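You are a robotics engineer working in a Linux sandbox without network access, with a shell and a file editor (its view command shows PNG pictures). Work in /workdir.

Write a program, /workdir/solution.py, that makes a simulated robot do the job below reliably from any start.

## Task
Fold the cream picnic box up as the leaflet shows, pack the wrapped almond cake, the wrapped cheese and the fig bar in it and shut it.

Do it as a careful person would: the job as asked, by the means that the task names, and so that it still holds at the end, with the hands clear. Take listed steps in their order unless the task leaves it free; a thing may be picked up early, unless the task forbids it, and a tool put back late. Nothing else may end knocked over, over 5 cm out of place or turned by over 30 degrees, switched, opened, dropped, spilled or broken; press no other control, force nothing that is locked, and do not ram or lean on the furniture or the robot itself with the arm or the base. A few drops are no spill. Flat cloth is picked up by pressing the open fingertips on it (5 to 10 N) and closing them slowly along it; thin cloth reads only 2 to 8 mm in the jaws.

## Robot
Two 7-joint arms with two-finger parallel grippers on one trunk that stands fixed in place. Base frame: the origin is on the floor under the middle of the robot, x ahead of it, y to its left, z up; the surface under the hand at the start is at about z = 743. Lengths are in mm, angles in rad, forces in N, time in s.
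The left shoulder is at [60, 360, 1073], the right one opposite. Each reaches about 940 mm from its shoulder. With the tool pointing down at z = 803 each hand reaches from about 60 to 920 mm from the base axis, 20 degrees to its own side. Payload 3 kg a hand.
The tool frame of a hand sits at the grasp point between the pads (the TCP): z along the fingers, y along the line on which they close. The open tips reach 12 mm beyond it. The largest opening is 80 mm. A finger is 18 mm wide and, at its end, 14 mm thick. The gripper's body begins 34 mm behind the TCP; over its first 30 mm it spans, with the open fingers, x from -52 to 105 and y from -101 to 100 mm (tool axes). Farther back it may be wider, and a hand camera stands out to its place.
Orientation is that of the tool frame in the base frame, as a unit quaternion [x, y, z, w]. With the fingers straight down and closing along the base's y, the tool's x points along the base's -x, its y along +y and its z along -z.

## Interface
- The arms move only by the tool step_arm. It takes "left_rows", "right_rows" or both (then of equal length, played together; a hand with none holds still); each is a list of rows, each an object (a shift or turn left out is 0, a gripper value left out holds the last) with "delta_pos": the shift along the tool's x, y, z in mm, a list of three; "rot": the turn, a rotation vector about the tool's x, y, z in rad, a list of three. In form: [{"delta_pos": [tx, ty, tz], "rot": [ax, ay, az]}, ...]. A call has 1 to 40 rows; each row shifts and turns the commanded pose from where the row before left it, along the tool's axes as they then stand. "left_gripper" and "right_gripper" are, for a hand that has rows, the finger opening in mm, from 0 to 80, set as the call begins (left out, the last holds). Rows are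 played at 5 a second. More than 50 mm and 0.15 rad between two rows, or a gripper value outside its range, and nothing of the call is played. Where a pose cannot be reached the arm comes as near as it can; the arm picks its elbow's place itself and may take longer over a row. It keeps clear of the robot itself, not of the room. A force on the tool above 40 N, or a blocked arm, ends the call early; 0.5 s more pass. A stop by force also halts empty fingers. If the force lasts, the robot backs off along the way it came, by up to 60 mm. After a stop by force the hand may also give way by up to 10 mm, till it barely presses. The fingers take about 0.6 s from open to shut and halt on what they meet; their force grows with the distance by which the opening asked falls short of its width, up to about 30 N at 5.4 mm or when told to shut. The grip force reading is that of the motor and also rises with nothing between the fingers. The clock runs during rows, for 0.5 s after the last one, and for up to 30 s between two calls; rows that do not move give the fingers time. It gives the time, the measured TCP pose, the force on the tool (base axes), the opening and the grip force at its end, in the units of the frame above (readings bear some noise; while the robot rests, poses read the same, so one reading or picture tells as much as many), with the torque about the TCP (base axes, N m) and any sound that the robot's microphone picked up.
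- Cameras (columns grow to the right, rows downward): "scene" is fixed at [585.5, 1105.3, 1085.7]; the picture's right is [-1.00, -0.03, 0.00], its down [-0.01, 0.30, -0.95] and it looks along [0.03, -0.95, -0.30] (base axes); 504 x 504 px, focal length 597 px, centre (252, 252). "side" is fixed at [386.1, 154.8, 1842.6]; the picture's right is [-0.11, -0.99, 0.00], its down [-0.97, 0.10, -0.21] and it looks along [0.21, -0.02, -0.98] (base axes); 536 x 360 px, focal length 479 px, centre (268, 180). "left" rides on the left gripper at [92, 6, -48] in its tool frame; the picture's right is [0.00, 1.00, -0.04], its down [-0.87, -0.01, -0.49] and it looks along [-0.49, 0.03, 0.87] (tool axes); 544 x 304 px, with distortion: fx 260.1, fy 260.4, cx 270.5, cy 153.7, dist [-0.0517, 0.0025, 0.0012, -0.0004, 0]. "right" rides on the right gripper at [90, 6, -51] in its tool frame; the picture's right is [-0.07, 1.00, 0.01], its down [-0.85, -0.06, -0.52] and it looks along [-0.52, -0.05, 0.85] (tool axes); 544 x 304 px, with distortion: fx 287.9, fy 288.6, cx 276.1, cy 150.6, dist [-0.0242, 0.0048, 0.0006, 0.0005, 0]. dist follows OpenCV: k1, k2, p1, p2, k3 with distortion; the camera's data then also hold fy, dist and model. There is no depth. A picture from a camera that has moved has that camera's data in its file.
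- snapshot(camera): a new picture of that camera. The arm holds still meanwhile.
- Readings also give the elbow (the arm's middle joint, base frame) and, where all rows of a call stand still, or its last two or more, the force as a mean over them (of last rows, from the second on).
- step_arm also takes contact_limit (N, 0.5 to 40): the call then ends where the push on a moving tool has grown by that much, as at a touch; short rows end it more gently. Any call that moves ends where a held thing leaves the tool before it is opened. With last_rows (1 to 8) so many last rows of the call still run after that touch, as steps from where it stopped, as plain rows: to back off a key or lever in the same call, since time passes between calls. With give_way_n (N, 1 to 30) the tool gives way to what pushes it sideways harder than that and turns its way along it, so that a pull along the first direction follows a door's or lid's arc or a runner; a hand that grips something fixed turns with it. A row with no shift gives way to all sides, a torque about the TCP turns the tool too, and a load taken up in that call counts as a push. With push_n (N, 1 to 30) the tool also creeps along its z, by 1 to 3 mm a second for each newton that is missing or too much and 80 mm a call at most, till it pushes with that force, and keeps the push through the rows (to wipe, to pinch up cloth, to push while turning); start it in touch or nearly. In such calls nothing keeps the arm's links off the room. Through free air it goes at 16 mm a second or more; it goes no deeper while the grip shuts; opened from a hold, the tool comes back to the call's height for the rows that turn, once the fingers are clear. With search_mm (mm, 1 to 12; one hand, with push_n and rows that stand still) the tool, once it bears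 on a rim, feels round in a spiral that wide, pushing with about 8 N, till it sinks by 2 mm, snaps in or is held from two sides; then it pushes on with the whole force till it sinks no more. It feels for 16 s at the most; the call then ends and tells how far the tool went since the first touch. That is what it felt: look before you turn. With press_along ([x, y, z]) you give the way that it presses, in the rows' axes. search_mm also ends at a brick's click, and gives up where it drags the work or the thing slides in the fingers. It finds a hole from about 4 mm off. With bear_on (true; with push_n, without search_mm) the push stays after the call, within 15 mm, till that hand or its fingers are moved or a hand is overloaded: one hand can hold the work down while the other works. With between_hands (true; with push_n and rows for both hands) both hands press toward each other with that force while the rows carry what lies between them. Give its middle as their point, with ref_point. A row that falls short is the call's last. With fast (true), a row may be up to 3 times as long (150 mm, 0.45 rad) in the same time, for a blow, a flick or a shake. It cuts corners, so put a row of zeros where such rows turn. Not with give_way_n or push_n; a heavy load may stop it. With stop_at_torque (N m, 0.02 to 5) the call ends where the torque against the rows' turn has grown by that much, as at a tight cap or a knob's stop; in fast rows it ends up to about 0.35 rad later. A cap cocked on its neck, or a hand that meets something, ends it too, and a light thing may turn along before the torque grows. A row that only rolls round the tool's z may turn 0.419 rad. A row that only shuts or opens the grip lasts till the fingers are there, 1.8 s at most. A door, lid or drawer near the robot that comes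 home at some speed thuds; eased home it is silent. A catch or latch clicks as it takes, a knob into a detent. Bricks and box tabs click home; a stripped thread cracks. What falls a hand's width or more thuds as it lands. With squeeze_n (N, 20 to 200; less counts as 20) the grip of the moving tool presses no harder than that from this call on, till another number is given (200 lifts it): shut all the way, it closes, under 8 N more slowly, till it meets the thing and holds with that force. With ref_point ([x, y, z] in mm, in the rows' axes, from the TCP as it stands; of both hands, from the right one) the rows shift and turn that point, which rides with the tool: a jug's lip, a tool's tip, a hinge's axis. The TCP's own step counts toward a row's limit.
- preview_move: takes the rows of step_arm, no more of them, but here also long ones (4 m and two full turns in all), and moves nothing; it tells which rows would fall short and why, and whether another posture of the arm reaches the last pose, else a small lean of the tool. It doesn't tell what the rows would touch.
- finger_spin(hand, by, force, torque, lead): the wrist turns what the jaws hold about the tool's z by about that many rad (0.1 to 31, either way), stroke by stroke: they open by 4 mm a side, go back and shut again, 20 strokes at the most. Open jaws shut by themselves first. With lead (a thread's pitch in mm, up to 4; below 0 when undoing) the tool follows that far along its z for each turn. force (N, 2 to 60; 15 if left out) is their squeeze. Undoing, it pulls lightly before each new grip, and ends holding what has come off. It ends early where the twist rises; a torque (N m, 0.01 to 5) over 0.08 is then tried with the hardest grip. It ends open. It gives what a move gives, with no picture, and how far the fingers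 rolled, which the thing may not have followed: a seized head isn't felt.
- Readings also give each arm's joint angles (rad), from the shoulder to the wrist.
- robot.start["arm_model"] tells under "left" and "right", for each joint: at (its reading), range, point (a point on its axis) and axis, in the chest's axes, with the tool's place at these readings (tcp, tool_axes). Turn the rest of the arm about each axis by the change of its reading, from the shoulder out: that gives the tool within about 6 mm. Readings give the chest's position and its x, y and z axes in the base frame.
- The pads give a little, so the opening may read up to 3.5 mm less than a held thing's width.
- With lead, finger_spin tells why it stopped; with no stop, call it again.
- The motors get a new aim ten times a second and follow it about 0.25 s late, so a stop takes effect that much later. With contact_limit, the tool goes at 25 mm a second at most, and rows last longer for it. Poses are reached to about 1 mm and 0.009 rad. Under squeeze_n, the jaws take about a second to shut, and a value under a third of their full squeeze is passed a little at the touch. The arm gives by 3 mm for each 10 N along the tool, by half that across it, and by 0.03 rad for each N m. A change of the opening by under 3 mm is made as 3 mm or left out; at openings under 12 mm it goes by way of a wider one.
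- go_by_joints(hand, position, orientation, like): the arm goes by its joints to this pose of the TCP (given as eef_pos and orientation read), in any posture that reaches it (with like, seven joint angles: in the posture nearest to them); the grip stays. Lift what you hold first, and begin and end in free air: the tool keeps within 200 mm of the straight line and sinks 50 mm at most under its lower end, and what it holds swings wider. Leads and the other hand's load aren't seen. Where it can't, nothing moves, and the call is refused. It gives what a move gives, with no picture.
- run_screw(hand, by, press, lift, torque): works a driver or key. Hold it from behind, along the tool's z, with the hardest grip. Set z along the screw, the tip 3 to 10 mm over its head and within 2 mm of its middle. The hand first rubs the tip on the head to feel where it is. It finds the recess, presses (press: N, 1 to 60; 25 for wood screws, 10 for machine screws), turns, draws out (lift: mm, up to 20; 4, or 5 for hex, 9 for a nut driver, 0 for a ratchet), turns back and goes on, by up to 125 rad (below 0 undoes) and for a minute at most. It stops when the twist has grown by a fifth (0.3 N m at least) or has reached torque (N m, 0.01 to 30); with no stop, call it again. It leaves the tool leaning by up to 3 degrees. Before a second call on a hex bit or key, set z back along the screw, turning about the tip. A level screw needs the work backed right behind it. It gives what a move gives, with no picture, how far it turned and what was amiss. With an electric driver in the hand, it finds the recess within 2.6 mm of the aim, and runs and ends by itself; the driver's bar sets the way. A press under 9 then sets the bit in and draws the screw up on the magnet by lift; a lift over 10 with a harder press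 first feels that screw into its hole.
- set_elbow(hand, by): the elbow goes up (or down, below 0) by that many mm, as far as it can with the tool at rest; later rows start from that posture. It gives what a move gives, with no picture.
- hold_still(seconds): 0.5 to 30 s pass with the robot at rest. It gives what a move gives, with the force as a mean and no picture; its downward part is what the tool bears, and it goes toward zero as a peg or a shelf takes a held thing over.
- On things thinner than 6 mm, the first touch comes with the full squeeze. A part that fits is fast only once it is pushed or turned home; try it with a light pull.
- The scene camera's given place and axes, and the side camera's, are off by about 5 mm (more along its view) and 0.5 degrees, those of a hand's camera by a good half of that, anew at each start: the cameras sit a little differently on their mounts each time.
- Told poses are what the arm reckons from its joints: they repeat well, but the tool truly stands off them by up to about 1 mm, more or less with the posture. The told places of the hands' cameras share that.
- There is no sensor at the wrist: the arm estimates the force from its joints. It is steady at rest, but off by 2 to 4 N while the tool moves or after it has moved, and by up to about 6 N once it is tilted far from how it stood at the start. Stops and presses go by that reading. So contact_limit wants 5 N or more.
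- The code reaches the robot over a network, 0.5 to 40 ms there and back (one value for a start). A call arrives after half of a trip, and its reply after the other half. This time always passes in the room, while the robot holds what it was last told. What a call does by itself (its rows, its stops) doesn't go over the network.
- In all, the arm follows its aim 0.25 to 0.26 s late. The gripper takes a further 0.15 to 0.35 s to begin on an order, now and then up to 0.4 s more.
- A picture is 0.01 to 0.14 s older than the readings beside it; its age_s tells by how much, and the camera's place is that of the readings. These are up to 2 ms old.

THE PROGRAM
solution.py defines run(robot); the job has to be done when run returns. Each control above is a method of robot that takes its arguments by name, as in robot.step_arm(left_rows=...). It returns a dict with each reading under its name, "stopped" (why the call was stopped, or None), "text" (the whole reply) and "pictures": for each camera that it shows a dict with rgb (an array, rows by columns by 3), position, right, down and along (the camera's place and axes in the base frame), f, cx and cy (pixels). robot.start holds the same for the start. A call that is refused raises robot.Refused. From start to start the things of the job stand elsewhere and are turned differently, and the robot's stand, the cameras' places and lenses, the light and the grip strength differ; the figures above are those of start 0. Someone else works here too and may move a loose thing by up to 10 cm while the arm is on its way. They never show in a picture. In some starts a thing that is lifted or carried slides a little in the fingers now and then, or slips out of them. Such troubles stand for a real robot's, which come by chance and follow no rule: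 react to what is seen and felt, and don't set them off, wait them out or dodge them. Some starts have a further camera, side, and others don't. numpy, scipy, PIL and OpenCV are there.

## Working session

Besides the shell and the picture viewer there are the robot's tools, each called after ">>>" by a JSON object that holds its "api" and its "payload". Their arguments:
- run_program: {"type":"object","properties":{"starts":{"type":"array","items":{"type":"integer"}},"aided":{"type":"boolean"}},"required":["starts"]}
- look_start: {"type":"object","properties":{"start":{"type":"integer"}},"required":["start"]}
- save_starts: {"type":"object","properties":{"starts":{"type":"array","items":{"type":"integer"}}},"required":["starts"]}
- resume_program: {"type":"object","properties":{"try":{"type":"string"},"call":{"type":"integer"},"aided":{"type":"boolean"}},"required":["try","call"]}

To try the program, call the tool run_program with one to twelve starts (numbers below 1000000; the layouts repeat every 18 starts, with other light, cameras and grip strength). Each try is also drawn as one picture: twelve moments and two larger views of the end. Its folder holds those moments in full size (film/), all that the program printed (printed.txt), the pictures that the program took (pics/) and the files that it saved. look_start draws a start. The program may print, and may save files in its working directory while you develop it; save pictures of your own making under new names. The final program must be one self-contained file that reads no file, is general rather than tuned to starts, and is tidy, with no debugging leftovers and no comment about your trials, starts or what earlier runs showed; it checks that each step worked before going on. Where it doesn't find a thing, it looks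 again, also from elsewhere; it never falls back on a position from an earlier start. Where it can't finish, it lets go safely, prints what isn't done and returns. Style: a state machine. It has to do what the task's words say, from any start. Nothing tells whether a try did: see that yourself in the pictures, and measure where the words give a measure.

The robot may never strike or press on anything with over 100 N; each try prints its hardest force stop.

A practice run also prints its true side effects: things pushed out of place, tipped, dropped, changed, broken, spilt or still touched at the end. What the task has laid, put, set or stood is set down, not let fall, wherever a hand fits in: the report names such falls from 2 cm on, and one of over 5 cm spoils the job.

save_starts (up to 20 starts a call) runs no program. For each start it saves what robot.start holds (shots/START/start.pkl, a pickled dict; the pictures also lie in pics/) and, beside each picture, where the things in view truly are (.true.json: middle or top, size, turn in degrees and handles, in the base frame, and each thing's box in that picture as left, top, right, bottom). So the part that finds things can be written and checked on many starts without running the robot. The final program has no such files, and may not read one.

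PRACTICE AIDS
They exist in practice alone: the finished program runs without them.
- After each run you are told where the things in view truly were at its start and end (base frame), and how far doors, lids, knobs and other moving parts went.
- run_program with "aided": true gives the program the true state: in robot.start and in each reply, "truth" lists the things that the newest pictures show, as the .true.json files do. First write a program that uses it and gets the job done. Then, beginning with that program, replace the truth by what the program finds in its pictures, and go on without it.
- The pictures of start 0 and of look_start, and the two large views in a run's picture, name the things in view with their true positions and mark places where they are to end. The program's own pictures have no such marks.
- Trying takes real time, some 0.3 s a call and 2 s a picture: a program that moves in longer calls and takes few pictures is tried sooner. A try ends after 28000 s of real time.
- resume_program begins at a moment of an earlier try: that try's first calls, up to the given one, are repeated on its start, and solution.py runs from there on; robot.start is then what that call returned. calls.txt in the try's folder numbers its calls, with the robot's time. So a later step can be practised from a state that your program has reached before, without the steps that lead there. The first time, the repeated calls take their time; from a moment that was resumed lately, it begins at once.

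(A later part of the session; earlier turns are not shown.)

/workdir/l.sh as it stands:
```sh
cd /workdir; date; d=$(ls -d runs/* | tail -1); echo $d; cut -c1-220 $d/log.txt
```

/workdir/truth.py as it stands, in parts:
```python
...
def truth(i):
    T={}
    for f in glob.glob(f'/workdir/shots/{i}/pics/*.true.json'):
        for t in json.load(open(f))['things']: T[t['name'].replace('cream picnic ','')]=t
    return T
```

```bash
sh /workdir/l.sh
```

```text
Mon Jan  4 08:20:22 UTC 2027
runs/013_start3
pressed L [ 0.  60.2  2.9] [-2.9  2.3 14.4] R [ 121.4 -403.1  238. ] [0.2 1.1 0. ]  | [482.0, 212.0, 741.0] 6.0 tilt 0 
dragged L [-8.9 53.4  3. ] [1.  0.4 0.4] R [  98.4 -426.2  237.8] [-0.1  1.   0. ]  | [499.0, 222.0, 741.0] 6.0 tilt 0 
hold L [-115.9   45.3   90.6] [-0.1  0.4  0.5] R [  0.  -49.6   5.8] [-6.6 -2.5 19.2]  | [499.0, 223.0, 741.0] 6.0 tilt 0 
table L [-157.    45.1    1. ] [ 0.9 -1.3  9.6] R [  0.1 -49.5   5.8] [-6.5 -2.4 19.5]  | [499.0, 223.0, 741.0] 6.0 tilt 0 
edge L [-153.2   44.9    0.7] [0.  0.1 0.1] R [  0.2 -49.7   6.1] [-1.5 -2.1  1.2]  | [499.0, 223.0, 741.0] 6.0 tilt 0 
arc20 L [-134.2   45.2   14.2] [ 0.1 -0.5 -0.6] R [  0.  -49.6   6.1] [-1.6 -0.9  0.7]  | [507.0, 222.0, 741.0] 4.0 tilt 0 
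arc40 L [-127.4   45.8   26.4] [-0.2 -0.7 -0.6] R [  0.  -49.6   6.1] [-1.7 -1.1  0.6]  | [507.0, 222.0, 741.0] 4.0 tilt 0 
arc58 L [-118.1   44.8   35.4] [-0.3 -0.1 -0.5] R [  0.  -49.5   6.1] [-2.3 -1.1  1.5]  | [507.0, 222.0, 741.0] 4.0 tilt 0 
released L [-155.5   45.6    7.8] [0.6 0.6 0.2] R [  0.1 -49.5   6.1] [-1.6 -0.7  0.8]  | [507.0, 223.0, 741.0] 4.0 tilt 0 
push45 L [-131.1   45.5   24.6] [-0.3 -0.8  0.1] R [  0.1 -49.5   6.1] [-1.8 -0.7  0.5]  | [507.0, 223.0, 741.0] 4.0 tilt 0 
push65 L [-117.4   45.3   34.7] [-0.6 -0.1  0.8] R [  0.1 -49.5   6.1] [-1.6 -0.5  0.4]  | [507.0, 223.0, 741.0] 4.0 tilt 0 
push85 L [-101.2   45.3   38.9] [-0.3 -0.9 -0.2] R [  0.1 -49.6   6.1] [-2.  -1.2  0.9]  | [507.0, 223.0, 741.0] 4.0 tilt 0 
released L [-135.2   45.    79.5] [ 1.2 -0.2  0. ] R [ -0.1 -49.6   6.1] [-1.4 -0.6 -0.2]  | [507.0, 223.0, 741.0] 4.0 tilt 0 
table L [156.4  45.8   2.7] [0.2 1.4 6.3] R [  0.  -49.5   6.1] [-1.6 -0.2  0.2]  | [508.0, 223.0, 741.0] 4.0 tilt 0 
edge L [137.   45.7   3.3] [ 1.3  0.1 -0.1] R [  0.  -49.6   6.1] [-2.  -0.6  0.4]  | [500.0, 223.0, 741.0] 4.0 tilt 0 
arc20 L [134.4  45.7  16.8] [0.3 0.5 0.1] R [  0.  -49.6   6.1] [-1.8 -0.5  0. ]  | [500.0, 223.0, 741.0] 4.0 tilt 0 
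arc40 L [127.6  45.4  29.3] [ 0.1  0.1 -0.6] R [  0.  -49.6   6.1] [-1.7 -0.5  0. ]  | [500.0, 223.0, 741.0] 4.0 tilt 0 
arc58 L [118.3  46.1  37.8] [ 1.  -0.4 -0.2] R [  0.1 -49.5   6.1] [-1.7 -0.2  0.2]  | [500.0, 223.0, 741.0] 4.0 tilt 0 
released L [156.4  45.6   8.8] [1.  0.2 0.2] R [  0.  -49.5   6.1] [-1.8 -0.3  0.1]  | [500.0, 223.0, 741.0] 4.0 tilt 0 
push45 L [131.9  45.3  26.7] [ 0.3  0.6 -0.7] R [  0.  -49.5   6.1] [-1.7 -0.3  0.1]  | [500.0, 223.0, 741.0] 4.0 tilt 0 
push65 L [117.9  46.2  37.1] [ 1.6 -1.2  0.1] R [  0.1 -49.5   6.1] [-1.4 -0.5  0. ]  | [500.0, 223.0, 741.0] 4.0 tilt 0 
push85 L [101.2  45.6  40.3] [ 0.4 -0.7  0.2] R [  0.1 -49.5   6.1] [-1.2 -0.3 -0.3]  | [500.0, 223.0, 741.0] 4.0 tilt 0 
released L [135.4  45.3  80.3] [0.6 0.2 0.2] R [  0.  -49.5   6.1] [-1.7 -0.4 -0.1]  | [500.0, 223.0, 741.0] 4.0 tilt 0 
OFF right [-0.1  0.4  9.6] [ 0.2 -0.2  0.1] [-0.337, 0.304, 0.86, 2.292, 0.122, 0.525, -1.285]
gripped L [106.5  19.8  24.1] [-0.3  0.   0.2] R [   7.3 -279.9  169.3] [-1.2 -0.   0.4]  | [500.0, 223.0, 741.0] 4.0 tilt 0 
0.0 18.8
fold100 L [92.5 19.3 26.5] [ 1.1  0.4 -0.4] R [   7.2 -279.9  169.3] [-1.5  0.   0.2]  | [500.0, 223.0, 741.0] 4.0 tilt 0 
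0.0 [-0.01, 0.18, -0.04]
open L [102.   19.4  26.4] [-0.2  0.2  0.9] R [   7.3 -279.9  169.3] [-1.6  0.1  0.3]  | [500.0, 223.0, 741.0] 4.0 tilt 0 
gripped L [101.3  19.4  26.1] [0.5 0.9 0.6] R [   7.3 -279.9  169.3] [-1.4  0.1  0.4]  | [500.0, 223.0, 741.0] 4.0 tilt 0 
0.0 17.2
fold110 L [87.7 21.7 25.6] [ 0.9  0.4 -1. ] R [   7.3 -279.9  169.4] [-0.4 -0.1  0.2]  | [500.0, 223.0, 741.0] 4.0 tilt 0 
0.0 [-0.13, -0.02, -0.08]
open L [96.9 20.  26.3] [-0.4  1.  -0.2] R [   7.3 -279.9  169.3] [-0.7  0.3 -0.1]  | [500.0, 223.0, 741.0] 4.0 tilt 0 
gripped L [-108.    19.8   24.2] [ 1.7 -0.6 -0.9] R [   7.3 -279.9  169.3] [-0.9  1.6 -0.4]  | [500.0, 223.0, 741.0] 4.0 tilt 0 
0.0 17.9
fold110 L [-88.1  20.1  26.1] [-0.3 -0.1  1.7] R [   7.2 -280.   169.4] [-1.9  1.2 -1.6]  | [500.0, 223.0, 741.0] 4.0 tilt 0 
0.0 [-0.16, 0.01, 0.02]
open L [-98.3  19.8  26.7] [ 1.5 -0.   0.9] R [   7.3 -279.9  169.3] [-1.9  1.3 -1.2]  | [500.0, 223.0, 741.0] 4.0 tilt 0 
still L [-99.5  20.3  76.9] [0.3 0.1 0.5] R [   7.3 -279.9  169.2] [-2.4  0.2 -1.3]  | [500.0, 223.0, 741.0] 4.0 tilt 0 
```

```bash
cd /workdir && ls && cat lib0.py && cat t5.py && cat t6.py
```

```text
cam.py
l.sh
lib0.py
ortho_all.py
pics
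runs
shots
solution.py
start0
t1.py
t2.py
t3.py
t4.py
t5.py
t6.py
truth.py
v
import numpy as np, cv2, pickle
from scipy.spatial.transform import Rotation as Rot
from scipy.spatial.transform import Slerp

def unit(v):
    v=np.asarray(v,float); return v/np.linalg.norm(v)
def rot(axis,deg):
    return Rot.from_rotvec(unit(axis)*np.radians(deg)).as_matrix()
X,Y,Z=np.eye(3)
DOWN=np.diag([-1.,1.,-1.])
class Arms:
    def __init__(s,robot):
        s.r=robot; s.last=robot.start; s.cmd={}
        for h in ('left','right'): s.sync(h)
    def pose(s,h):
        return np.array(s.last[h+'_eef_pos'],float),Rot.from_quat(s.last[h+'_orientation']).as_matrix()
    def sync(s,h): s.cmd[h]=s.pose(h)
    def move(s,step=30,ang=0.12,**k):
        goals={h:k.pop(h) for h in ('left','right') if h in k}
        n=1
        for h,(p,R) in goals.items():
            p0,R0=s.cmd[h]
            n=max(n,int(np.ceil(np.linalg.norm(p-p0)/step)),int(np.ceil(Rot.from_matrix(R0.T@R).magnitude()/ang)))
        paths={}
        for h,(p,R) in goals.items():
            p0,R0=s.cmd[h]; rv=Rot.from_matrix(R0.T@R).as_rotvec()
            paths[h]=[(p0+(np.array(p)-p0)*i/n,R0@Rot.from_rotvec(rv*i/n).as_matrix()) for i in range(1,n+1)]
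        return s.play(paths,**k)
    def play(s,paths,**k):
        n=len(next(iter(paths.values())))
        for a in range(0,n,40):
            args=dict(k)
            for h,P in paths.items():
                rows=[]; p0,R0=s.cmd[h]
                for p,R in P[a:a+40]:
                    rows.append({'delta_pos':(R0.T@(p-p0)).tolist(),'rot':Rot.from_matrix(R0.T@R).as_rotvec().tolist()}); p0,R0=p,R
                args[h+'_rows']=rows; s.cmd[h]=(p0,R0)
            s.last=s.r.step_arm(**args)
            if s.last['stopped']:
                print('STOP',s.last['stopped'][:90])
                for h in paths: s.sync(h)
                break
        return s.last
SHORT={'left side':'L','right side':'R','left front ear':'LF','right front ear':'RF','left back ear':'LB','right back ear':'RB','front wall':'F','wall top':'T','inner wall':'I','back wall':'B','lid':'Lid','left lid wing':'LW','right lid wing':'RW','lid flap':'Fl'}
def tr(r):
    return {t['name'].replace('cream picnic box ',''):t for t in r.get('truth',[])}
def angles(r,skip0=True):
    T=tr(r); s=' '.join(f"{v}={T[k]['now']:.0f}" for k,v in SHORT.items() if k in T and (abs(T[k]['now'])>0.4 or not skip0))
    b=T.get('cream picnic box')
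    if b: s+=f" | {b['centre']} {b['yaw']} tilt {b['tilt']}"
    return s
class Dev(Arms):
    def __init__(s,robot):
        super().__init__(robot); np.set_printoptions(precision=1,suppress=True)
        s.f=open('log.txt','w'); s.pt={'left':(0,0,12),'right':(0,0,12)}
        if 'cream picnic box' not in tr(s.last): s.last={**s.last,**robot.snapshot(camera='scene')}
        s.frame()
    def frame(s):
        T=tr(s.last); b=T['cream picnic box']; s.O=np.array(b['centre'][:2]+[b['centre'][2]-2.0]); s.B=rot(Z,b['yaw'])
    def P(s,x,y,z,R=np.eye(3),pt=(0,0,12)):
        R=s.B@R@DOWN; return s.O+s.B@np.array([x,y,z])-R@np.array(pt),R
    def tip(s,h,pt=None):
        p,R=s.pose(h); return s.B.T@(p+R@np.array(s.pt[h] if pt is None else pt)-s.O)
    def force(s,h): return s.B.T@s.last[h+'_ft_force']
    def log(s,t):
        print(t,'L',s.tip('left'),s.force('left'),'R',s.tip('right'),s.force('right'),angles(s.last),s.last.get('sound',''),file=s.f,flush=True)
    def say(s,*a): print(*a,file=s.f,flush=True)
    def bear(s,h,n=15):
        s.play({h:[s.cmd[h]]*6},push_n=n,bear_on=True,press_along=(s.cmd[h][1].T@-Z).tolist())
    def path(s,h,pts,step=30,ang=0.12,**k):
        p0,R0=s.cmd[h]; out=[]
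        for p,R in pts:
            rv=Rot.from_matrix(R0.T@R).as_rotvec()
            n=max(1,int(np.ceil(np.linalg.norm(p-p0)/step)),int(np.ceil(np.linalg.norm(rv)/ang)))
            out+=[(p0+(p-p0)*i/n,R0@Rot.from_rotvec(rv*i/n).as_matrix()) for i in range(1,n+1)]; p0,R0=p,R
        return s.play({h:out},**k)
    def trim(s,h,g=0.6):
        p,R=s.pose(h); p0,R0=s.cmd[h]; rv=Rot.from_matrix(R0.T@R).as_rotvec()
        if np.linalg.norm(p-p0)>3: s.say('OFF',h,p-p0,np.degrees(rv),s.last[h+'_joint angles'])
        s.cmd[h]=(p0+g*(p-p0),R0@Rot.from_rotvec(g*rv).as_matrix())
    def go(s,h,*pts,gap=None,step=40):
        k={} if gap is None else {h+'_gripper':gap}
        s.path(h,pts,step=step,ang=0.14,**k); s.trim(h)
    def up(s,h,d):
        p,R=s.cmd[h]; return p+Z*d,R
    def grip(s,h,gap,**k):
        s.play({h:[s.cmd[h]]},**{h+'_gripper':gap},**k)
    def look(s,c='scene'):
        s.last={**s.last,**s.r.snapshot(camera=c)}
    def fine(s):
        T=tr(s.last); M={'left side':(-96.5,0),'right side':(96.5,0),'front wall':(0,-101.6),'back wall':(0,101.5)}
        m=[(0,0)]+[v for k,v in M.items() if k in T]; w=[T['cream picnic box']['centre'][:2]]+[T[k]['pivot'][:2] for k in M if k in T]
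        m=np.array(m)@[1,1j]; w=np.array(w)@[1,1j]; y=T['cream picnic box']['yaw']
        if len(m)>2:
            d=(np.degrees(np.angle(np.sum((w-w.mean())*np.conj(m-m.mean()))))-y+180)%360-180; y+=np.clip(d,-.5,.5)
        o=w.mean()-np.exp(1j*np.radians(y))*m.mean(); s.O[:2]=o.real,o.imag; s.B=rot(Z,y)
sind=lambda a:np.sin(np.radians(a))
cosd=lambda a:np.cos(np.radians(a))
def run(robot):
    A=Dev(robot); P=A.P
    RL=rot(X,-42)@rot(Z,90)
    A.move(left=P(10,40,15,RL),right=P(-165,-100,100))
    A.move(left=P(10,40,5,RL),step=3); A.bear('left',25)
    R,pt,gap,pre=rot(Y,-2.8)@rot(Z,90),(0,40,12),80,11
    A.pt['right']=pt; y=-45
    A.move(right=P(-155,y,25,R,pt),right_gripper=gap)
    A.move(right=P(-155,y,5,R,pt),step=8)
    A.move(right=P(-155,y,-1.5,R,pt),step=2); A.log(' table')
    z0=A.tip('right')[2]-0.3
    A.move(right=P(-148+pre,y,z0,R,pt),step=2); A.log('edge')
    def arc(a):
        t=np.radians(a); return P(-148+pre*np.cos(t)+52*(1-np.cos(t)),y,z0+48*np.sin(t),R,pt)
    for a in (3,6,9,12,15,18,22,26,30,35,40,45,50,55,60,65):
        A.play({'right':[arc(a)]}); A.log(f'arc{a}')
        if A.force('right')[0]>-2.5 and a<30: return
    for a in (75,90,110,130,150):
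        t=np.radians(a); r=42
        A.move(right=P(-93.5-r*np.cos(t),y,1.5+r*np.sin(t),R,pt),step=3); A.log(f'push{a}')
        A.move(right=P(-140,y,45,R,pt),step=8); A.log(f'rel{a}')
    robot.snapshot(camera='right')
    A.last=robot.hold_still(seconds=10); A.log('still')
PAD=(0,40,12)
def drag(A,x,y,yaw):
    P=A.P; R=np.eye(3)
    A.go('left',P(0,60,12,R)); A.path('left',[P(0,60,-2,R)],step=2); A.log('pressed')
    A.O[:2]=x,y; A.B=rot(Z,yaw)
    A.path('left',[P(0,60,-2,R)],step=6,ang=0.03); A.log('dragged')
    A.go('left',P(0,60,80,R),step=15); A.fine()
def side(A,sg):
    P=A.P; h='left'; R=rot(Y,2.8*sg)@rot(Z,-90); pt=(0,40*sg,12); A.pt[h]=pt; y=45; pre=11
    A.go(h,P(sg*156,y,80,R,pt),P(sg*156,y,8,R,pt))
    A.path(h,[P(sg*156,y,-1.5,R,pt)],step=2); A.log('table')
    z0=A.tip(h)[2]-0.3
    A.path(h,[P(sg*(148-pre),y,z0,R,pt)],step=2); A.log('edge')
    arc=lambda a,r,dz:P(sg*(96.5+r*cosd(a)),y,z0+r*sind(a)+dz,R,pt)
    for b in (20,40,58):
        A.path(h,[arc(a,51.5-pre,0) for a in range(b-16,b+1,4)]); A.log(f'arc{b}')
    A.path(h,[P(sg*156,y,30,R,pt),P(sg*156,y,8,R,pt)],step=6); A.log('released')
    for b in (45,65,85):
        A.path(h,[arc(a,49,-11) for a in range(b-20,b+1,5)],step=5); A.log(f'push{b}')
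    A.go(h,P(sg*135,y,40,R,pt),P(sg*135,y,80,R,pt),step=10); A.log('released')
def gripfold(A,sg,a0,a1):
    P=A.P; h='left'; A.pt[h]=(0,0,12)
    G=lambda a,r=25:P(sg*(96.5+r*cosd(a)),20,1.5+r*sind(a),rot(Y,sg*(90-a))@rot(Z,-90))
    A.go(h,G(a0,75),gap=50); A.go(h,G(a0),step=15); A.grip(h,0); A.log('gripped'); A.say(A.last['left_finger_gap'],A.last['left_gripper_force'])
    A.path(h,[G(a) for a in np.linspace(a0,a1,8)]); A.log(f'fold{a1}'); A.say(A.last['left_finger_gap'],A.last['left_moment'])
    A.path(h,[G(a) for a in np.linspace(a1,a1-22,4)]); A.grip(h,50); A.log('open')
    A.go(h,G(a1-22,75)); A.fine()
def run(robot):
    A=Dev(robot); P=A.P
    drag(A,510,240,5)
    RH=rot(X,25)@rot(Z,-90)
    A.go('left',P(-116,45,90,rot(Z,-90))); A.look('side')
    RH=rot(X,18)@rot(Z,90)
    A.go('right',P(0,-50,100,RH),P(0,-50,14,RH)); A.path('right',[P(0,-50,-4,RH)],step=2); A.log('hold')
    side(A,-1); side(A,1)
    A.go('right',P(0,-50,60,RH),P(0,-280,160,RH),step=20); A.fine()
    gripfold(A,1,65,100); gripfold(A,1,80,110)
    gripfold(A,-1,65,110)
    A.last=robot.hold_still(seconds=10); A.log('still')
```

View /workdir/start0/pics/000_scene.png

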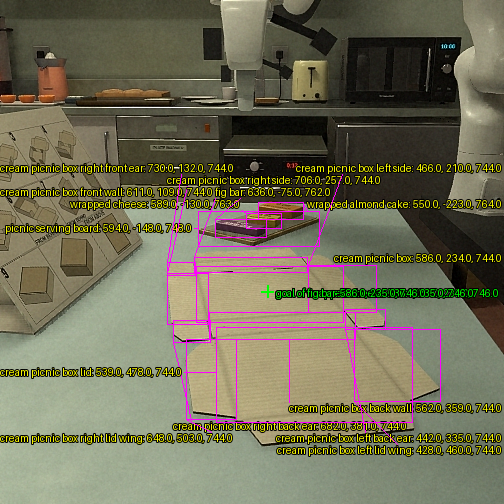

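View /workdir/start0/pics/000_side.png

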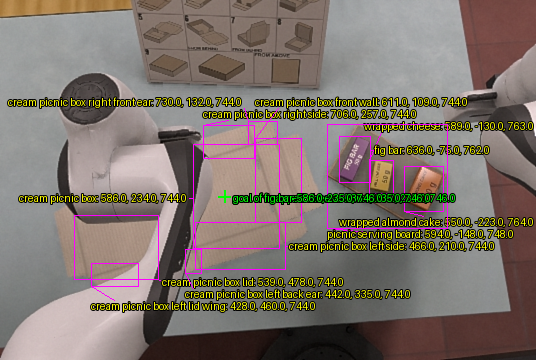

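```bash
cd /workdir && ls v runs runs/013* | head -120 && cat truth.py cam.py l.sh && python3 -c "
from truth import truth
import json
T=truth(3)
for k,v in T.items(): print(k,json.dumps(v))
"
```

```text
runs:
002_start10
003_start3
004_start3
005_start3
006_start3
007_start3
008_start3
009_start3
010_start3
011_start3
013_start3

runs/013_start3:
calls.txt
film
film.png
log.txt
pics
printed.txt
solution.py

v:
a.png
b.png
scene0.png
scene1.png
side0.png
side1.png
import json,glob
def truth(i):
    T={}
    for f in glob.glob(f'/workdir/shots/{i}/pics/*.true.json'):
        for t in json.load(open(f))['things']: T[t['name'].replace('cream picnic ','')]=t
    return T
import numpy as np, cv2
def project(pic,P):
    d=np.asarray(P,float)-pic['position']
    z=d@np.array(pic['along']); z=np.where(z>1,z,np.nan)
    x=d@np.array(pic['right'])/z; y=d@np.array(pic['down'])/z
    if 'dist' in pic:
        k1,k2,p1,p2,k3=pic['dist']; r2=x*x+y*y
        r2=np.where(r2<2.5,r2,np.nan)
        g=1+r2*(k1+r2*(k2+r2*k3))
        x,y=x*g+2*p1*x*y+p2*(r2+2*x*x),y*g+p1*(r2+2*y*y)+2*p2*x*y
    return np.stack([pic['cx']+pic['f']*x,pic['cy']+pic.get('fy',pic['f'])*y],-1)
cd /workdir; date; d=$(ls -d runs/* | tail -1); echo $d; cut -c1-220 $d/log.txt
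box {"name": "cream picnic box", "centre": [482.0, 212.0, 741.0], "size": [193.0, 203.0, 3.0], "yaw": 6.0, "tilt": 0, "foot_top_z": [739.0, 742.0], "box": [91, -11, 292, 105]}
wrapped almond cake {"name": "wrapped almond cake", "centre": [440.0, -116.0, 760.0], "size": [87.0, 51.0, 21.0], "yaw": -125.0, "tilt": 0, "foot_top_z": [749.0, 771.0]}
box inside {"name": "cream picnic box inside", "top": [482.0, 214.0, 742.0], "size": [166.0, 166.0], "yaw": 6.0}
wrapped cheese {"name": "wrapped cheese", "centre": [520.0, -169.0, 758.0], "size": [69.0, 42.0, 17.0], "yaw": -46.0, "tilt": 0, "foot_top_z": [749.0, 767.0]}
fig bar {"name": "fig bar", "centre": [561.0, -233.0, 757.0], "size": [102.0, 33.0, 16.0], "yaw": -134.0, "tilt": 0, "foot_top_z": [749.0, 765.0]}
picnic serving board {"name": "picnic serving board", "centre": [510.0, -172.0, 744.0], "size": [161.0, 235.0, 10.0], "yaw": 50.0, "tilt": 0, "foot_top_z": [739.0, 749.0]}
box back wall {"name": "cream picnic box back wall", "centre": [469.0, 339.0, 741.0], "moves": "turns", "axis": [0.99, 0.1, 0.0], "pivot": [472.0, 313.0, 741.0], "now": -0.0, "shut_open": [90.0, 0.0], "box": [291, -11, 339, 96]}
box right back ear {"name": "cream picnic box right back ear", "centre": [591.0, 351.0, 741.0], "handles": [[584.0, 372.0, 741.0]], "moves": "turns", "axis": [0.99, 0.1, 0.0], "pivot": [594.0, 322.0, 741.0], "now": 0.0, "shut_open": [90.0, 0.0], "box": [290, 95, 335, 129]}
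box right side {"name": "cream picnic box right side", "centre": [603.0, 225.0, 741.0], "moves": "turns", "axis": [0.1, -0.99, 0.0], "pivot": [578.0, 222.0, 741.0], "now": 0.0, "shut_open": [90.0, 0.0], "box": [137, 96, 292, 138]}
box left back ear {"name": "cream picnic box left back ear", "centre": [348.0, 326.0, 741.0], "handles": [[356.0, 349.0, 741.0]], "moves": "turns", "axis": [0.99, 0.1, 0.0], "pivot": [350.0, 298.0, 741.0], "now": 0.0, "shut_open": [90.0, 0.0]}
box lid {"name": "cream picnic box lid", "centre": [457.0, 460.0, 741.0], "moves": "turns", "axis": [0.99, 0.1, 0.0], "pivot": [467.0, 364.0, 741.0], "now": 0.0, "shut_open": [90.0, 0.0], "box": [333, -11, 519, 91]}
box left side {"name": "cream picnic box left side", "centre": [360.0, 200.0, 741.0], "moves": "turns", "axis": [-0.1, 0.99, 0.0], "pivot": [386.0, 203.0, 741.0], "now": 0.0, "shut_open": [90.0, 0.0]}
box right lid wing {"name": "cream picnic box right lid wing", "centre": [568.0, 475.0, 741.0], "handles": [[582.0, 488.0, 741.0]], "moves": "turns", "axis": [0.1, -0.99, 0.0], "pivot": [548.0, 470.0, 741.0], "now": 0.0, "shut_open": [90.0, 0.0], "box": [337, 83, 477, 118]}
box front wall {"name": "cream picnic box front wall", "centre": [495.0, 86.0, 741.0], "moves": "turns", "axis": [-0.99, -0.1, 0.0], "pivot": [492.0, 111.0, 741.0], "now": -0.0, "shut_open": [90.0, 0.0], "box": [39, -11, 135, 109]}
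box inner wall {"name": "cream picnic box inner wall", "centre": [500.0, 29.0, 741.0], "handles": [[502.0, 12.0, 741.0]], "moves": "turns", "axis": [-0.99, -0.1, 0.0], "pivot": [498.0, 54.0, 741.0], "now": 0.0, "shut_open": [90.0, 0.0], "box": [-1, -11, 89, 105]}
box right front ear {"name": "cream picnic box right front ear", "centre": [616.0, 98.0, 741.0], "handles": [[614.0, 75.0, 741.0]], "moves": "turns", "axis": [-0.99, -0.1, 0.0], "pivot": [614.0, 127.0, 741.0], "now": -0.0, "shut_open": [90.0, 0.0], "box": [92, 107, 150, 139]}
```

```bash
cd /workdir && python3 -c "
from truth import truth
import numpy as np
for i in range(18):
    T=truth(i); b=T['box']
    s=f\"{i:2d} box {b['centre']} yaw {b['yaw']}\"
    for k in T:
        if 'board' in k or 'cake' in k or 'cheese' in k or 'fig' in k:
            if 'goal' in k: continue
            s+=f\" | {k.split()[-1]} {[int(x) for x in T[k]['centre'][:2]]} {T[k]['yaw']:.0f}\"
    print(s)
"; cat runs/013*/log.txt; cat runs/012*/log.txt
```

```text
 0 box [586.0, 234.0, 744.0] yaw 11.0 | cake [550, -223] -33 | cheese [589, -130] -19 | bar [636, -75] -31 | board [594, -148] 143
 1 box [617.0, 280.0, 751.0] yaw 8.0 | cake [674, -123] 47 | cheese [594, -99] -101 | bar [744, -165] -103 | board [667, -130] 74
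 2 box [593.0, 171.0, 748.0] yaw 9.0 | cake [553, -179] 14 | cheese [643, -174] -87 | bar [727, -145] 78 | board [638, -172] 95
 3 box [482.0, 212.0, 741.0] yaw 6.0 | cake [440, -116] -125 | cheese [520, -169] -46 | bar [561, -233] -134 | board [510, -172] 50
 4 box [516.0, 189.0, 735.0] yaw 22.0 | cake [623, -272] 115 | cheese [594, -185] 20 | bar [540, -117] 28 | board [586, -198] -153
 5 box [572.0, 84.0, 740.0] yaw 5.0 | cake [694, -378] 104 | cheese [599, -372] -83 | bar [537, -355] 90 | board [618, -367] -88
 6 box [578.0, 199.0, 746.0] yaw 4.0 | cake [797, -108] -141 | cheese [764, -190] -178 | bar [725, -266] 125 | board [757, -183] -28
 7 box [533.0, 279.0, 743.0] yaw 11.0 | cake [710, -35] -173 | cheese [749, -134] -37 | bar [773, -204] 40
 8 box [568.0, 99.0, 734.0] yaw 54.0 | cake [467, -218] 70 | cheese [536, -253] 157 | bar [605, -256] 101 | board [543, -235] 91
 9 box [612.0, 226.0, 740.0] yaw -3.0 | cake [647, -68] -86 | cheese [621, -148] 172 | bar [568, -217] -17
10 box [609.0, 181.0, 740.0] yaw 21.0 | cake [656, -187] -118 | cheese [735, -225] 151 | bar [791, -267] -125 | board [724, -228] 70
11 box [653.0, 129.0, 746.0] yaw -4.0 | cake [628, -186] 3 | cheese [541, -159] 78 | bar [461, -142] 71 | board [565, -167] -103
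12 box [651.0, 251.0, 745.0] yaw 10.0 | cake [603, -173] -34 | cheese [654, -97] -88 | bar [735, -69] 129 | board [671, -119] 133
13 box [675.0, 243.0, 738.0] yaw 18.0 | cake [669, -98] -37 | cheese [644, -168] 147 | bar [592, -243] -28 | board [650, -179] -32
14 box [536.0, 297.0, 741.0] yaw 13.0 | cake [739, -172] -89 | cheese [652, -138] -37 | bar [570, -145] -53 | board [644, -157] -92
15 box [526.0, 208.0, 742.0] yaw 16.0 | cake [539, -115] -19 | cheese [628, -109] 72 | bar [705, -109] 117 | board [625, -125] 83
16 box [630.0, 238.0, 744.0] yaw -27.0 | cake [569, -249] -129 | cheese [597, -168] -15 | bar [611, -111] 174 | board [597, -168] 165
17 box [499.0, 102.0, 745.0] yaw 29.0 | cake [771, -287] 87 | cheese [701, -257] 98 | bar [628, -272] 82 | board [689, -265] -102
pressed L [ 0.  60.2  2.9] [-2.9  2.3 14.4] R [ 121.4 -403.1  238. ] [0.2 1.1 0. ]  | [482.0, 212.0, 741.0] 6.0 tilt 0 
dragged L [-8.9 53.4  3. ] [1.  0.4 0.4] R [  98.4 -426.2  237.8] [-0.1  1.   0. ]  | [499.0, 222.0, 741.0] 6.0 tilt 0 
hold L [-115.9   45.3   90.6] [-0.1  0.4  0.5] R [  0.  -49.6   5.8] [-6.6 -2.5 19.2]  | [499.0, 223.0, 741.0] 6.0 tilt 0 
table L [-157.    45.1    1. ] [ 0.9 -1.3  9.6] R [  0.1 -49.5   5.8] [-6.5 -2.4 19.5]  | [499.0, 223.0, 741.0] 6.0 tilt 0 
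edge L [-153.2   44.9    0.7] [0.  0.1 0.1] R [  0.2 -49.7   6.1] [-1.5 -2.1  1.2]  | [499.0, 223.0, 741.0] 6.0 tilt 0 
arc20 L [-134.2   45.2   14.2] [ 0.1 -0.5 -0.6] R [  0.  -49.6   6.1] [-1.6 -0.9  0.7]  | [507.0, 222.0, 741.0] 4.0 tilt 0 
arc40 L [-127.4   45.8   26.4] [-0.2 -0.7 -0.6] R [  0.  -49.6   6.1] [-1.7 -1.1  0.6]  | [507.0, 222.0, 741.0] 4.0 tilt 0 
arc58 L [-118.1   44.8   35.4] [-0.3 -0.1 -0.5] R [  0.  -49.5   6.1] [-2.3 -1.1  1.5]  | [507.0, 222.0, 741.0] 4.0 tilt 0 
released L [-155.5   45.6    7.8] [0.6 0.6 0.2] R [  0.1 -49.5   6.1] [-1.6 -0.7  0.8]  | [507.0, 223.0, 741.0] 4.0 tilt 0 
push45 L [-131.1   45.5   24.6] [-0.3 -0.8  0.1] R [  0.1 -49.5   6.1] [-1.8 -0.7  0.5]  | [507.0, 223.0, 741.0] 4.0 tilt 0 
push65 L [-117.4   45.3   34.7] [-0.6 -0.1  0.8] R [  0.1 -49.5   6.1] [-1.6 -0.5  0.4]  | [507.0, 223.0, 741.0] 4.0 tilt 0 
push85 L [-101.2   45.3   38.9] [-0.3 -0.9 -0.2] R [  0.1 -49.6   6.1] [-2.  -1.2  0.9]  | [507.0, 223.0, 741.0] 4.0 tilt 0 
released L [-135.2   45.    79.5] [ 1.2 -0.2  0. ] R [ -0.1 -49.6   6.1] [-1.4 -0.6 -0.2]  | [507.0, 223.0, 741.0] 4.0 tilt 0 
table L [156.4  45.8   2.7] [0.2 1.4 6.3] R [  0.  -49.5   6.1] [-1.6 -0.2  0.2]  | [508.0, 223.0, 741.0] 4.0 tilt 0 
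edge L [137.   45.7   3.3] [ 1.3  0.1 -0.1] R [  0.  -49.6   6.1] [-2.  -0.6  0.4]  | [500.0, 223.0, 741.0] 4.0 tilt 0 
arc20 L [134.4  45.7  16.8] [0.3 0.5 0.1] R [  0.  -49.6   6.1] [-1.8 -0.5  0. ]  | [500.0, 223.0, 741.0] 4.0 tilt 0 
arc40 L [127.6  45.4  29.3] [ 0.1  0.1 -0.6] R [  0.  -49.6   6.1] [-1.7 -0.5  0. ]  | [500.0, 223.0, 741.0] 4.0 tilt 0 
arc58 L [118.3  46.1  37.8] [ 1.  -0.4 -0.2] R [  0.1 -49.5   6.1] [-1.7 -0.2  0.2]  | [500.0, 223.0, 741.0] 4.0 tilt 0 
released L [156.4  45.6   8.8] [1.  0.2 0.2] R [  0.  -49.5   6.1] [-1.8 -0.3  0.1]  | [500.0, 223.0, 741.0] 4.0 tilt 0 
push45 L [131.9  45.3  26.7] [ 0.3  0.6 -0.7] R [  0.  -49.5   6.1] [-1.7 -0.3  0.1]  | [500.0, 223.0, 741.0] 4.0 tilt 0 
push65 L [117.9  46.2  37.1] [ 1.6 -1.2  0.1] R [  0.1 -49.5   6.1] [-1.4 -0.5  0. ]  | [500.0, 223.0, 741.0] 4.0 tilt 0 
push85 L [101.2  45.6  40.3] [ 0.4 -0.7  0.2] R [  0.1 -49.5   6.1] [-1.2 -0.3 -0.3]  | [500.0, 223.0, 741.0] 4.0 tilt 0 
released L [135.4  45.3  80.3] [0.6 0.2 0.2] R [  0.  -49.5   6.1] [-1.7 -0.4 -0.1]  | [500.0, 223.0, 741.0] 4.0 tilt 0 
OFF right [-0.1  0.4  9.6] [ 0.2 -0.2  0.1] [-0.337, 0.304, 0.86, 2.292, 0.122, 0.525, -1.285]
gripped L [106.5  19.8  24.1] [-0.3  0.   0.2] R [   7.3 -279.9  169.3] [-1.2 -0.   0.4]  | [500.0, 223.0, 741.0] 4.0 tilt 0 
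0.0 18.8
fold100 L [92.5 19.3 26.5] [ 1.1  0.4 -0.4] R [   7.2 -279.9  169.3] [-1.5  0.   0.2]  | [500.0, 223.0, 741.0] 4.0 tilt 0 
0.0 [-0.01, 0.18, -0.04]
open L [102.   19.4  26.4] [-0.2  0.2  0.9] R [   7.3 -279.9  169.3] [-1.6  0.1  0.3]  | [500.0, 223.0, 741.0] 4.0 tilt 0 
gripped L [101.3  19.4  26.1] [0.5 0.9 0.6] R [   7.3 -279.9  169.3] [-1.4  0.1  0.4]  | [500.0, 223.0, 741.0] 4.0 tilt 0 
0.0 17.2
fold110 L [87.7 21.7 25.6] [ 0.9  0.4 -1. ] R [   7.3 -279.9  169.4] [-0.4 -0.1  0.2]  | [500.0, 223.0, 741.0] 4.0 tilt 0 
0.0 [-0.13, -0.02, -0.08]
open L [96.9 20.  26.3] [-0.4  1.  -0.2] R [   7.3 -279.9  169.3] [-0.7  0.3 -0.1]  | [500.0, 223.0, 741.0] 4.0 tilt 0 
gripped L [-108.    19.8   24.2] [ 1.7 -0.6 -0.9] R [   7.3 -279.9  169.3] [-0.9  1.6 -0.4]  | [500.0, 223.0, 741.0] 4.0 tilt 0 
0.0 17.9
fold110 L [-88.1  20.1  26.1] [-0.3 -0.1  1.7] R [   7.2 -280.   169.4] [-1.9  1.2 -1.6]  | [500.0, 223.0, 741.0] 4.0 tilt 0 
0.0 [-0.16, 0.01, 0.02]
open L [-98.3  19.8  26.7] [ 1.5 -0.   0.9] R [   7.3 -279.9  169.3] [-1.9  1.3 -1.2]  | [500.0, 223.0, 741.0] 4.0 tilt 0 
still L [-99.5  20.3  76.9] [0.3 0.1 0.5] R [   7.3 -279.9  169.2] [-2.4  0.2 -1.3]  | [500.0, 223.0, 741.0] 4.0 tilt 0 cat: 'runs/012*/log.txt': No such file or directory
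```

```bash
cd /workdir && cut -c1-260 runs/013*/calls.txt | head -30; cat runs/013*/printed.txt | cut -c1-400 | head -20; cat runs/011*/log.txt | cut -c1-200
```

```text
1 1.9 s step_arm
2 3.9 s step_arm
3 5.7 s step_arm
4 7.4 s step_arm
5 10.7 s step_arm
6 10.7 s snapshot
7 14.4 s step_arm
8 16.7 s step_arm
9 17.9 s step_arm
10 19.4 s step_arm
11 20.8 s step_arm
12 22.3 s step_arm
13 23.8 s step_arm
14 25.4 s step_arm
15 28.1 s step_arm
16 30.2 s step_arm
17 31.7 s step_arm
18 33.2 s step_arm
19 35.4 s step_arm
20 37.6 s step_arm
21 39.4 s step_arm
22 41.9 s step_arm
23 43.4 s step_arm
24 44.9 s step_arm
25 46.5 s step_arm
26 49.2 s step_arm
27 51.3 s step_arm
28 52.8 s step_arm
29 54.4 s step_arm
30 56.5 s step_arm
STOP stopped in row 7 (left hand): the force on the tool passed its limit at 40 N (the readings
STOP stopped in row 5 (left hand): the force on the tool passed its limit at 40 N (the readings
 table L [10.7 39.6  8.5] [-4.9 -1.9 24.3] R [-155.5  -44.6    0.9] [ 0.3 -1.6  3.1]  | [482.0, 212.0, 741.0] 6.0 tilt 0 
edge L [13.3 41.   8.3] [ 2.9 -0.8 22.9] R [-143.4  -45.2    1. ] [-14.6  -4.5   2.2]  | [485.0, 214.0, 741.0] 6.0 tilt 0 
arc3 L [13.9 41.2  8.3] [ 4.5 -0.2 22.4] R [-142.5  -45.3    1.3] [-12.9  -3.3  -1.6]  | [486.0, 214.0, 741.0] 7.0 tilt 0 
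arc6 L [13.8 41.3  8.3] [ 2.   1.3 26. ] R [-142.2  -45.3    3.5] [-11.9  -3.5  -1.9] L=3 | [486.0, 214.0, 741.0] 7.0 tilt 0 
arc9 L [13.8 41.3  8.3] [ 2.6  1.3 25.8] R [-141.8  -45.4    6.1] [-11.6  -2.5  -3.3] L=6 | [486.0, 214.0, 741.0] 7.0 tilt 0 
arc12 L [13.9 41.3  8.3] [ 2.5  1.4 25.9] R [-141.5  -45.4    8.5] [-10.4  -2.2  -3.9] L=8 | [486.0, 214.0, 741.0] 7.0 tilt 0 
arc15 L [14.  41.3  8.3] [ 2.6  1.3 26. ] R [-141.3  -45.5   10.3] [-9.8 -1.7 -4.3] L=10 | [486.0, 214.0, 741.0] 7.0 tilt 0 
arc18 L [14.  41.3  8.3] [ 3.   1.3 25.9] R [-140.8  -45.5   12.6] [-10.1  -1.5  -4.6] L=13 | [486.0, 214.0, 741.0] 7.0 tilt 0 
arc22 L [14.1 41.3  8.3] [ 3.6  0.3 25.5] R [-139.6  -45.7   15.8] [-11.5  -1.7  -4.4] L=17 | [487.0, 214.0, 741.0] 7.0 tilt 0 
arc26 L [14.2 41.3  8.3] [ 3.7 -0.5 26.2] R [-138.6  -45.8   18.9] [-11.5  -1.7  -3.4] L=21 | [487.0, 214.0, 741.0] 7.0 tilt 0 
arc30 L [14.3 41.3  8.3] [ 4.  -0.5 26. ] R [-137.3  -45.8   22.4] [-11.6  -0.8  -2.3] L=25 | [487.0, 214.0, 741.0] 7.0 tilt 0 
arc35 L [14.3 41.3  8.3] [ 4.2 -0.7 25.6] R [-134.9  -45.8   26.4] [-12.2  -1.6  -1. ] L=30 | [487.0, 214.0, 741.0] 7.0 tilt 0 
arc40 L [14.5 41.3  8.4] [ 3.7 -0.8 26.3] R [-128.2  -45.    31.5] [-1.4  1.  -1. ] L=10 | [487.0, 214.0, 741.0] 7.0 tilt 0 
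arc45 L [14.5 41.3  8.4] [ 3.5 -0.8 23.6] R [-125.6  -44.9   34.8] [-0.9  0.6 -0.9] L=10 | [487.0, 214.0, 741.0] 7.0 tilt 0 
arc50 L [14.4 41.3  8.4] [ 3.2 -0.5 23.7] R [-123.1  -45.    37.6] [-1.2  0.6 -0.9] L=10 | [487.0, 214.0, 741.0] 7.0 tilt 0 
arc55 L [14.4 41.3  8.4] [ 3.7 -0.7 22.8] R [-120.1  -44.9   39.9] [-1.   0.1 -1.7] L=10 | [487.0, 214.0, 741.0] 7.0 tilt 0 
arc60 L [14.4 41.3  8.4] [ 3.7 -0.6 23. ] R [-116.7  -44.8   42.7] [-1.2  0.3 -1.6] L=10 | [487.0, 214.0, 741.0] 7.0 tilt 0 
arc65 L [14.4 41.3  8.4] [ 3.2 -0.3 23.4] R [-114.   -45.2   44.4] [-1.7  0.1 -1.5] L=10 | [487.0, 214.0, 741.0] 7.0 tilt 0 
push75 L [14.4 41.3  8.4] [ 3.1 -0.6 23.7] R [-105.   -44.9   42.2] [-2.2  0.5 -1.6] L=10 | [487.0, 214.0, 741.0] 7.0 tilt 0 
rel75 L [14.4 41.3  8.4] [ 3.2 -0.6 23.8] R [-140.1  -45.3   44.6] [-0.4 -0.4 -1.5] L=10 | [487.0, 214.0, 741.0] 7.0 tilt 0 
push90 L [14.3 41.3  8.4] [ 3.2 -0.6 23.3] R [-94.7 -44.9  44.2] [-1.1  0.3 -2.1] L=10 | [487.0, 214.0, 741.0] 7.0 tilt 0 
rel90 L [14.3 41.3  8.4] [ 2.6  0.1 26.5] R [-140.   -45.2   45.4] [-1.1  0.2 -1.6] L=10 | [487.0, 214.0, 741.0] 7.0 tilt 0 
push110 L [14.2 41.3  8.4] [ 3.2 -0.5 23.9] R [-79.8 -45.1  42.3] [-0.7  0.2 -0.6] L=10 | [487.0, 214.0, 741.0] 7.0 tilt 0 
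rel110 L [14.2 41.3  8.4] [ 2.6 -0.9 26.6] R [-140.7  -45.9   46.4] [-1.3  1.3 -1.7] L=10 | [487.0, 214.0, 741.0] 7.0 tilt 0 
push130 L [14.1 41.3  8.4] [ 3.  -0.6 23.9] R [-66.8 -45.4  35. ] [-0.7  0.8 -1.1] L=10 | [487.0, 214.0, 741.0] 7.0 tilt 0 
rel130 L [14.1 41.2  8.4] [ 3.1 -0.8 23.4] R [-141.3  -45.2   46.4] [-1.   0.  -0.6] L=10 | [487.0, 214.0, 741.0] 7.0 tilt 0 
push150 L [14.  41.3  8.4] [ 2.9 -0.5 23.5] R [-58.1 -45.3  24.2] [-1.4  0.4 -1.1] L=10 | [486.0, 214.0, 741.0] 7.0 tilt 0 
rel150 L [14.  41.3  8.4] [ 2.9 -0.4 23.7] R [-140.7  -45.    46.6] [-0.   0.5 -2.8] L=10 | [486.0, 214.0, 741.0] 7.0 tilt 0 
still L [13.8 41.4  8.4] [ 3.  -0.3 23.9] R [-140.9  -45.    46.7] [-0.2  0.7 -2.5] L=10 | [486.0, 214.0, 741.0] 7.0 tilt 0 
```

```bash
cd /workdir && python3 -c "
import pickle,numpy as np,cv2
S=pickle.load(open('runs/002_start10/shots.pkl','rb'))
print(type(S),len(S)); print(S[0].keys() if isinstance(S[0],dict) else type(S[0]))
ims=[]
for i in range(0,13):
    p=S[i]
    if 'rgb' not in p: p=p['pictures']['left']
    ims.append(np.array(p['rgb'])[::-1,::-1])
ims+= [np.zeros_like(ims[0])]*2
G=np.vstack([np.hstack(ims[r*3:r*3+3]) for r in range(5)])
cv2.imwrite('v/a.png',G[...,::-1])
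"
```

```text
<class 'list'> 21
dict_keys(['position', 'right', 'down', 'along', 'f', 'cx', 'cy', 'fy', 'dist', 'model', 'age_s', 'rgb'])
```

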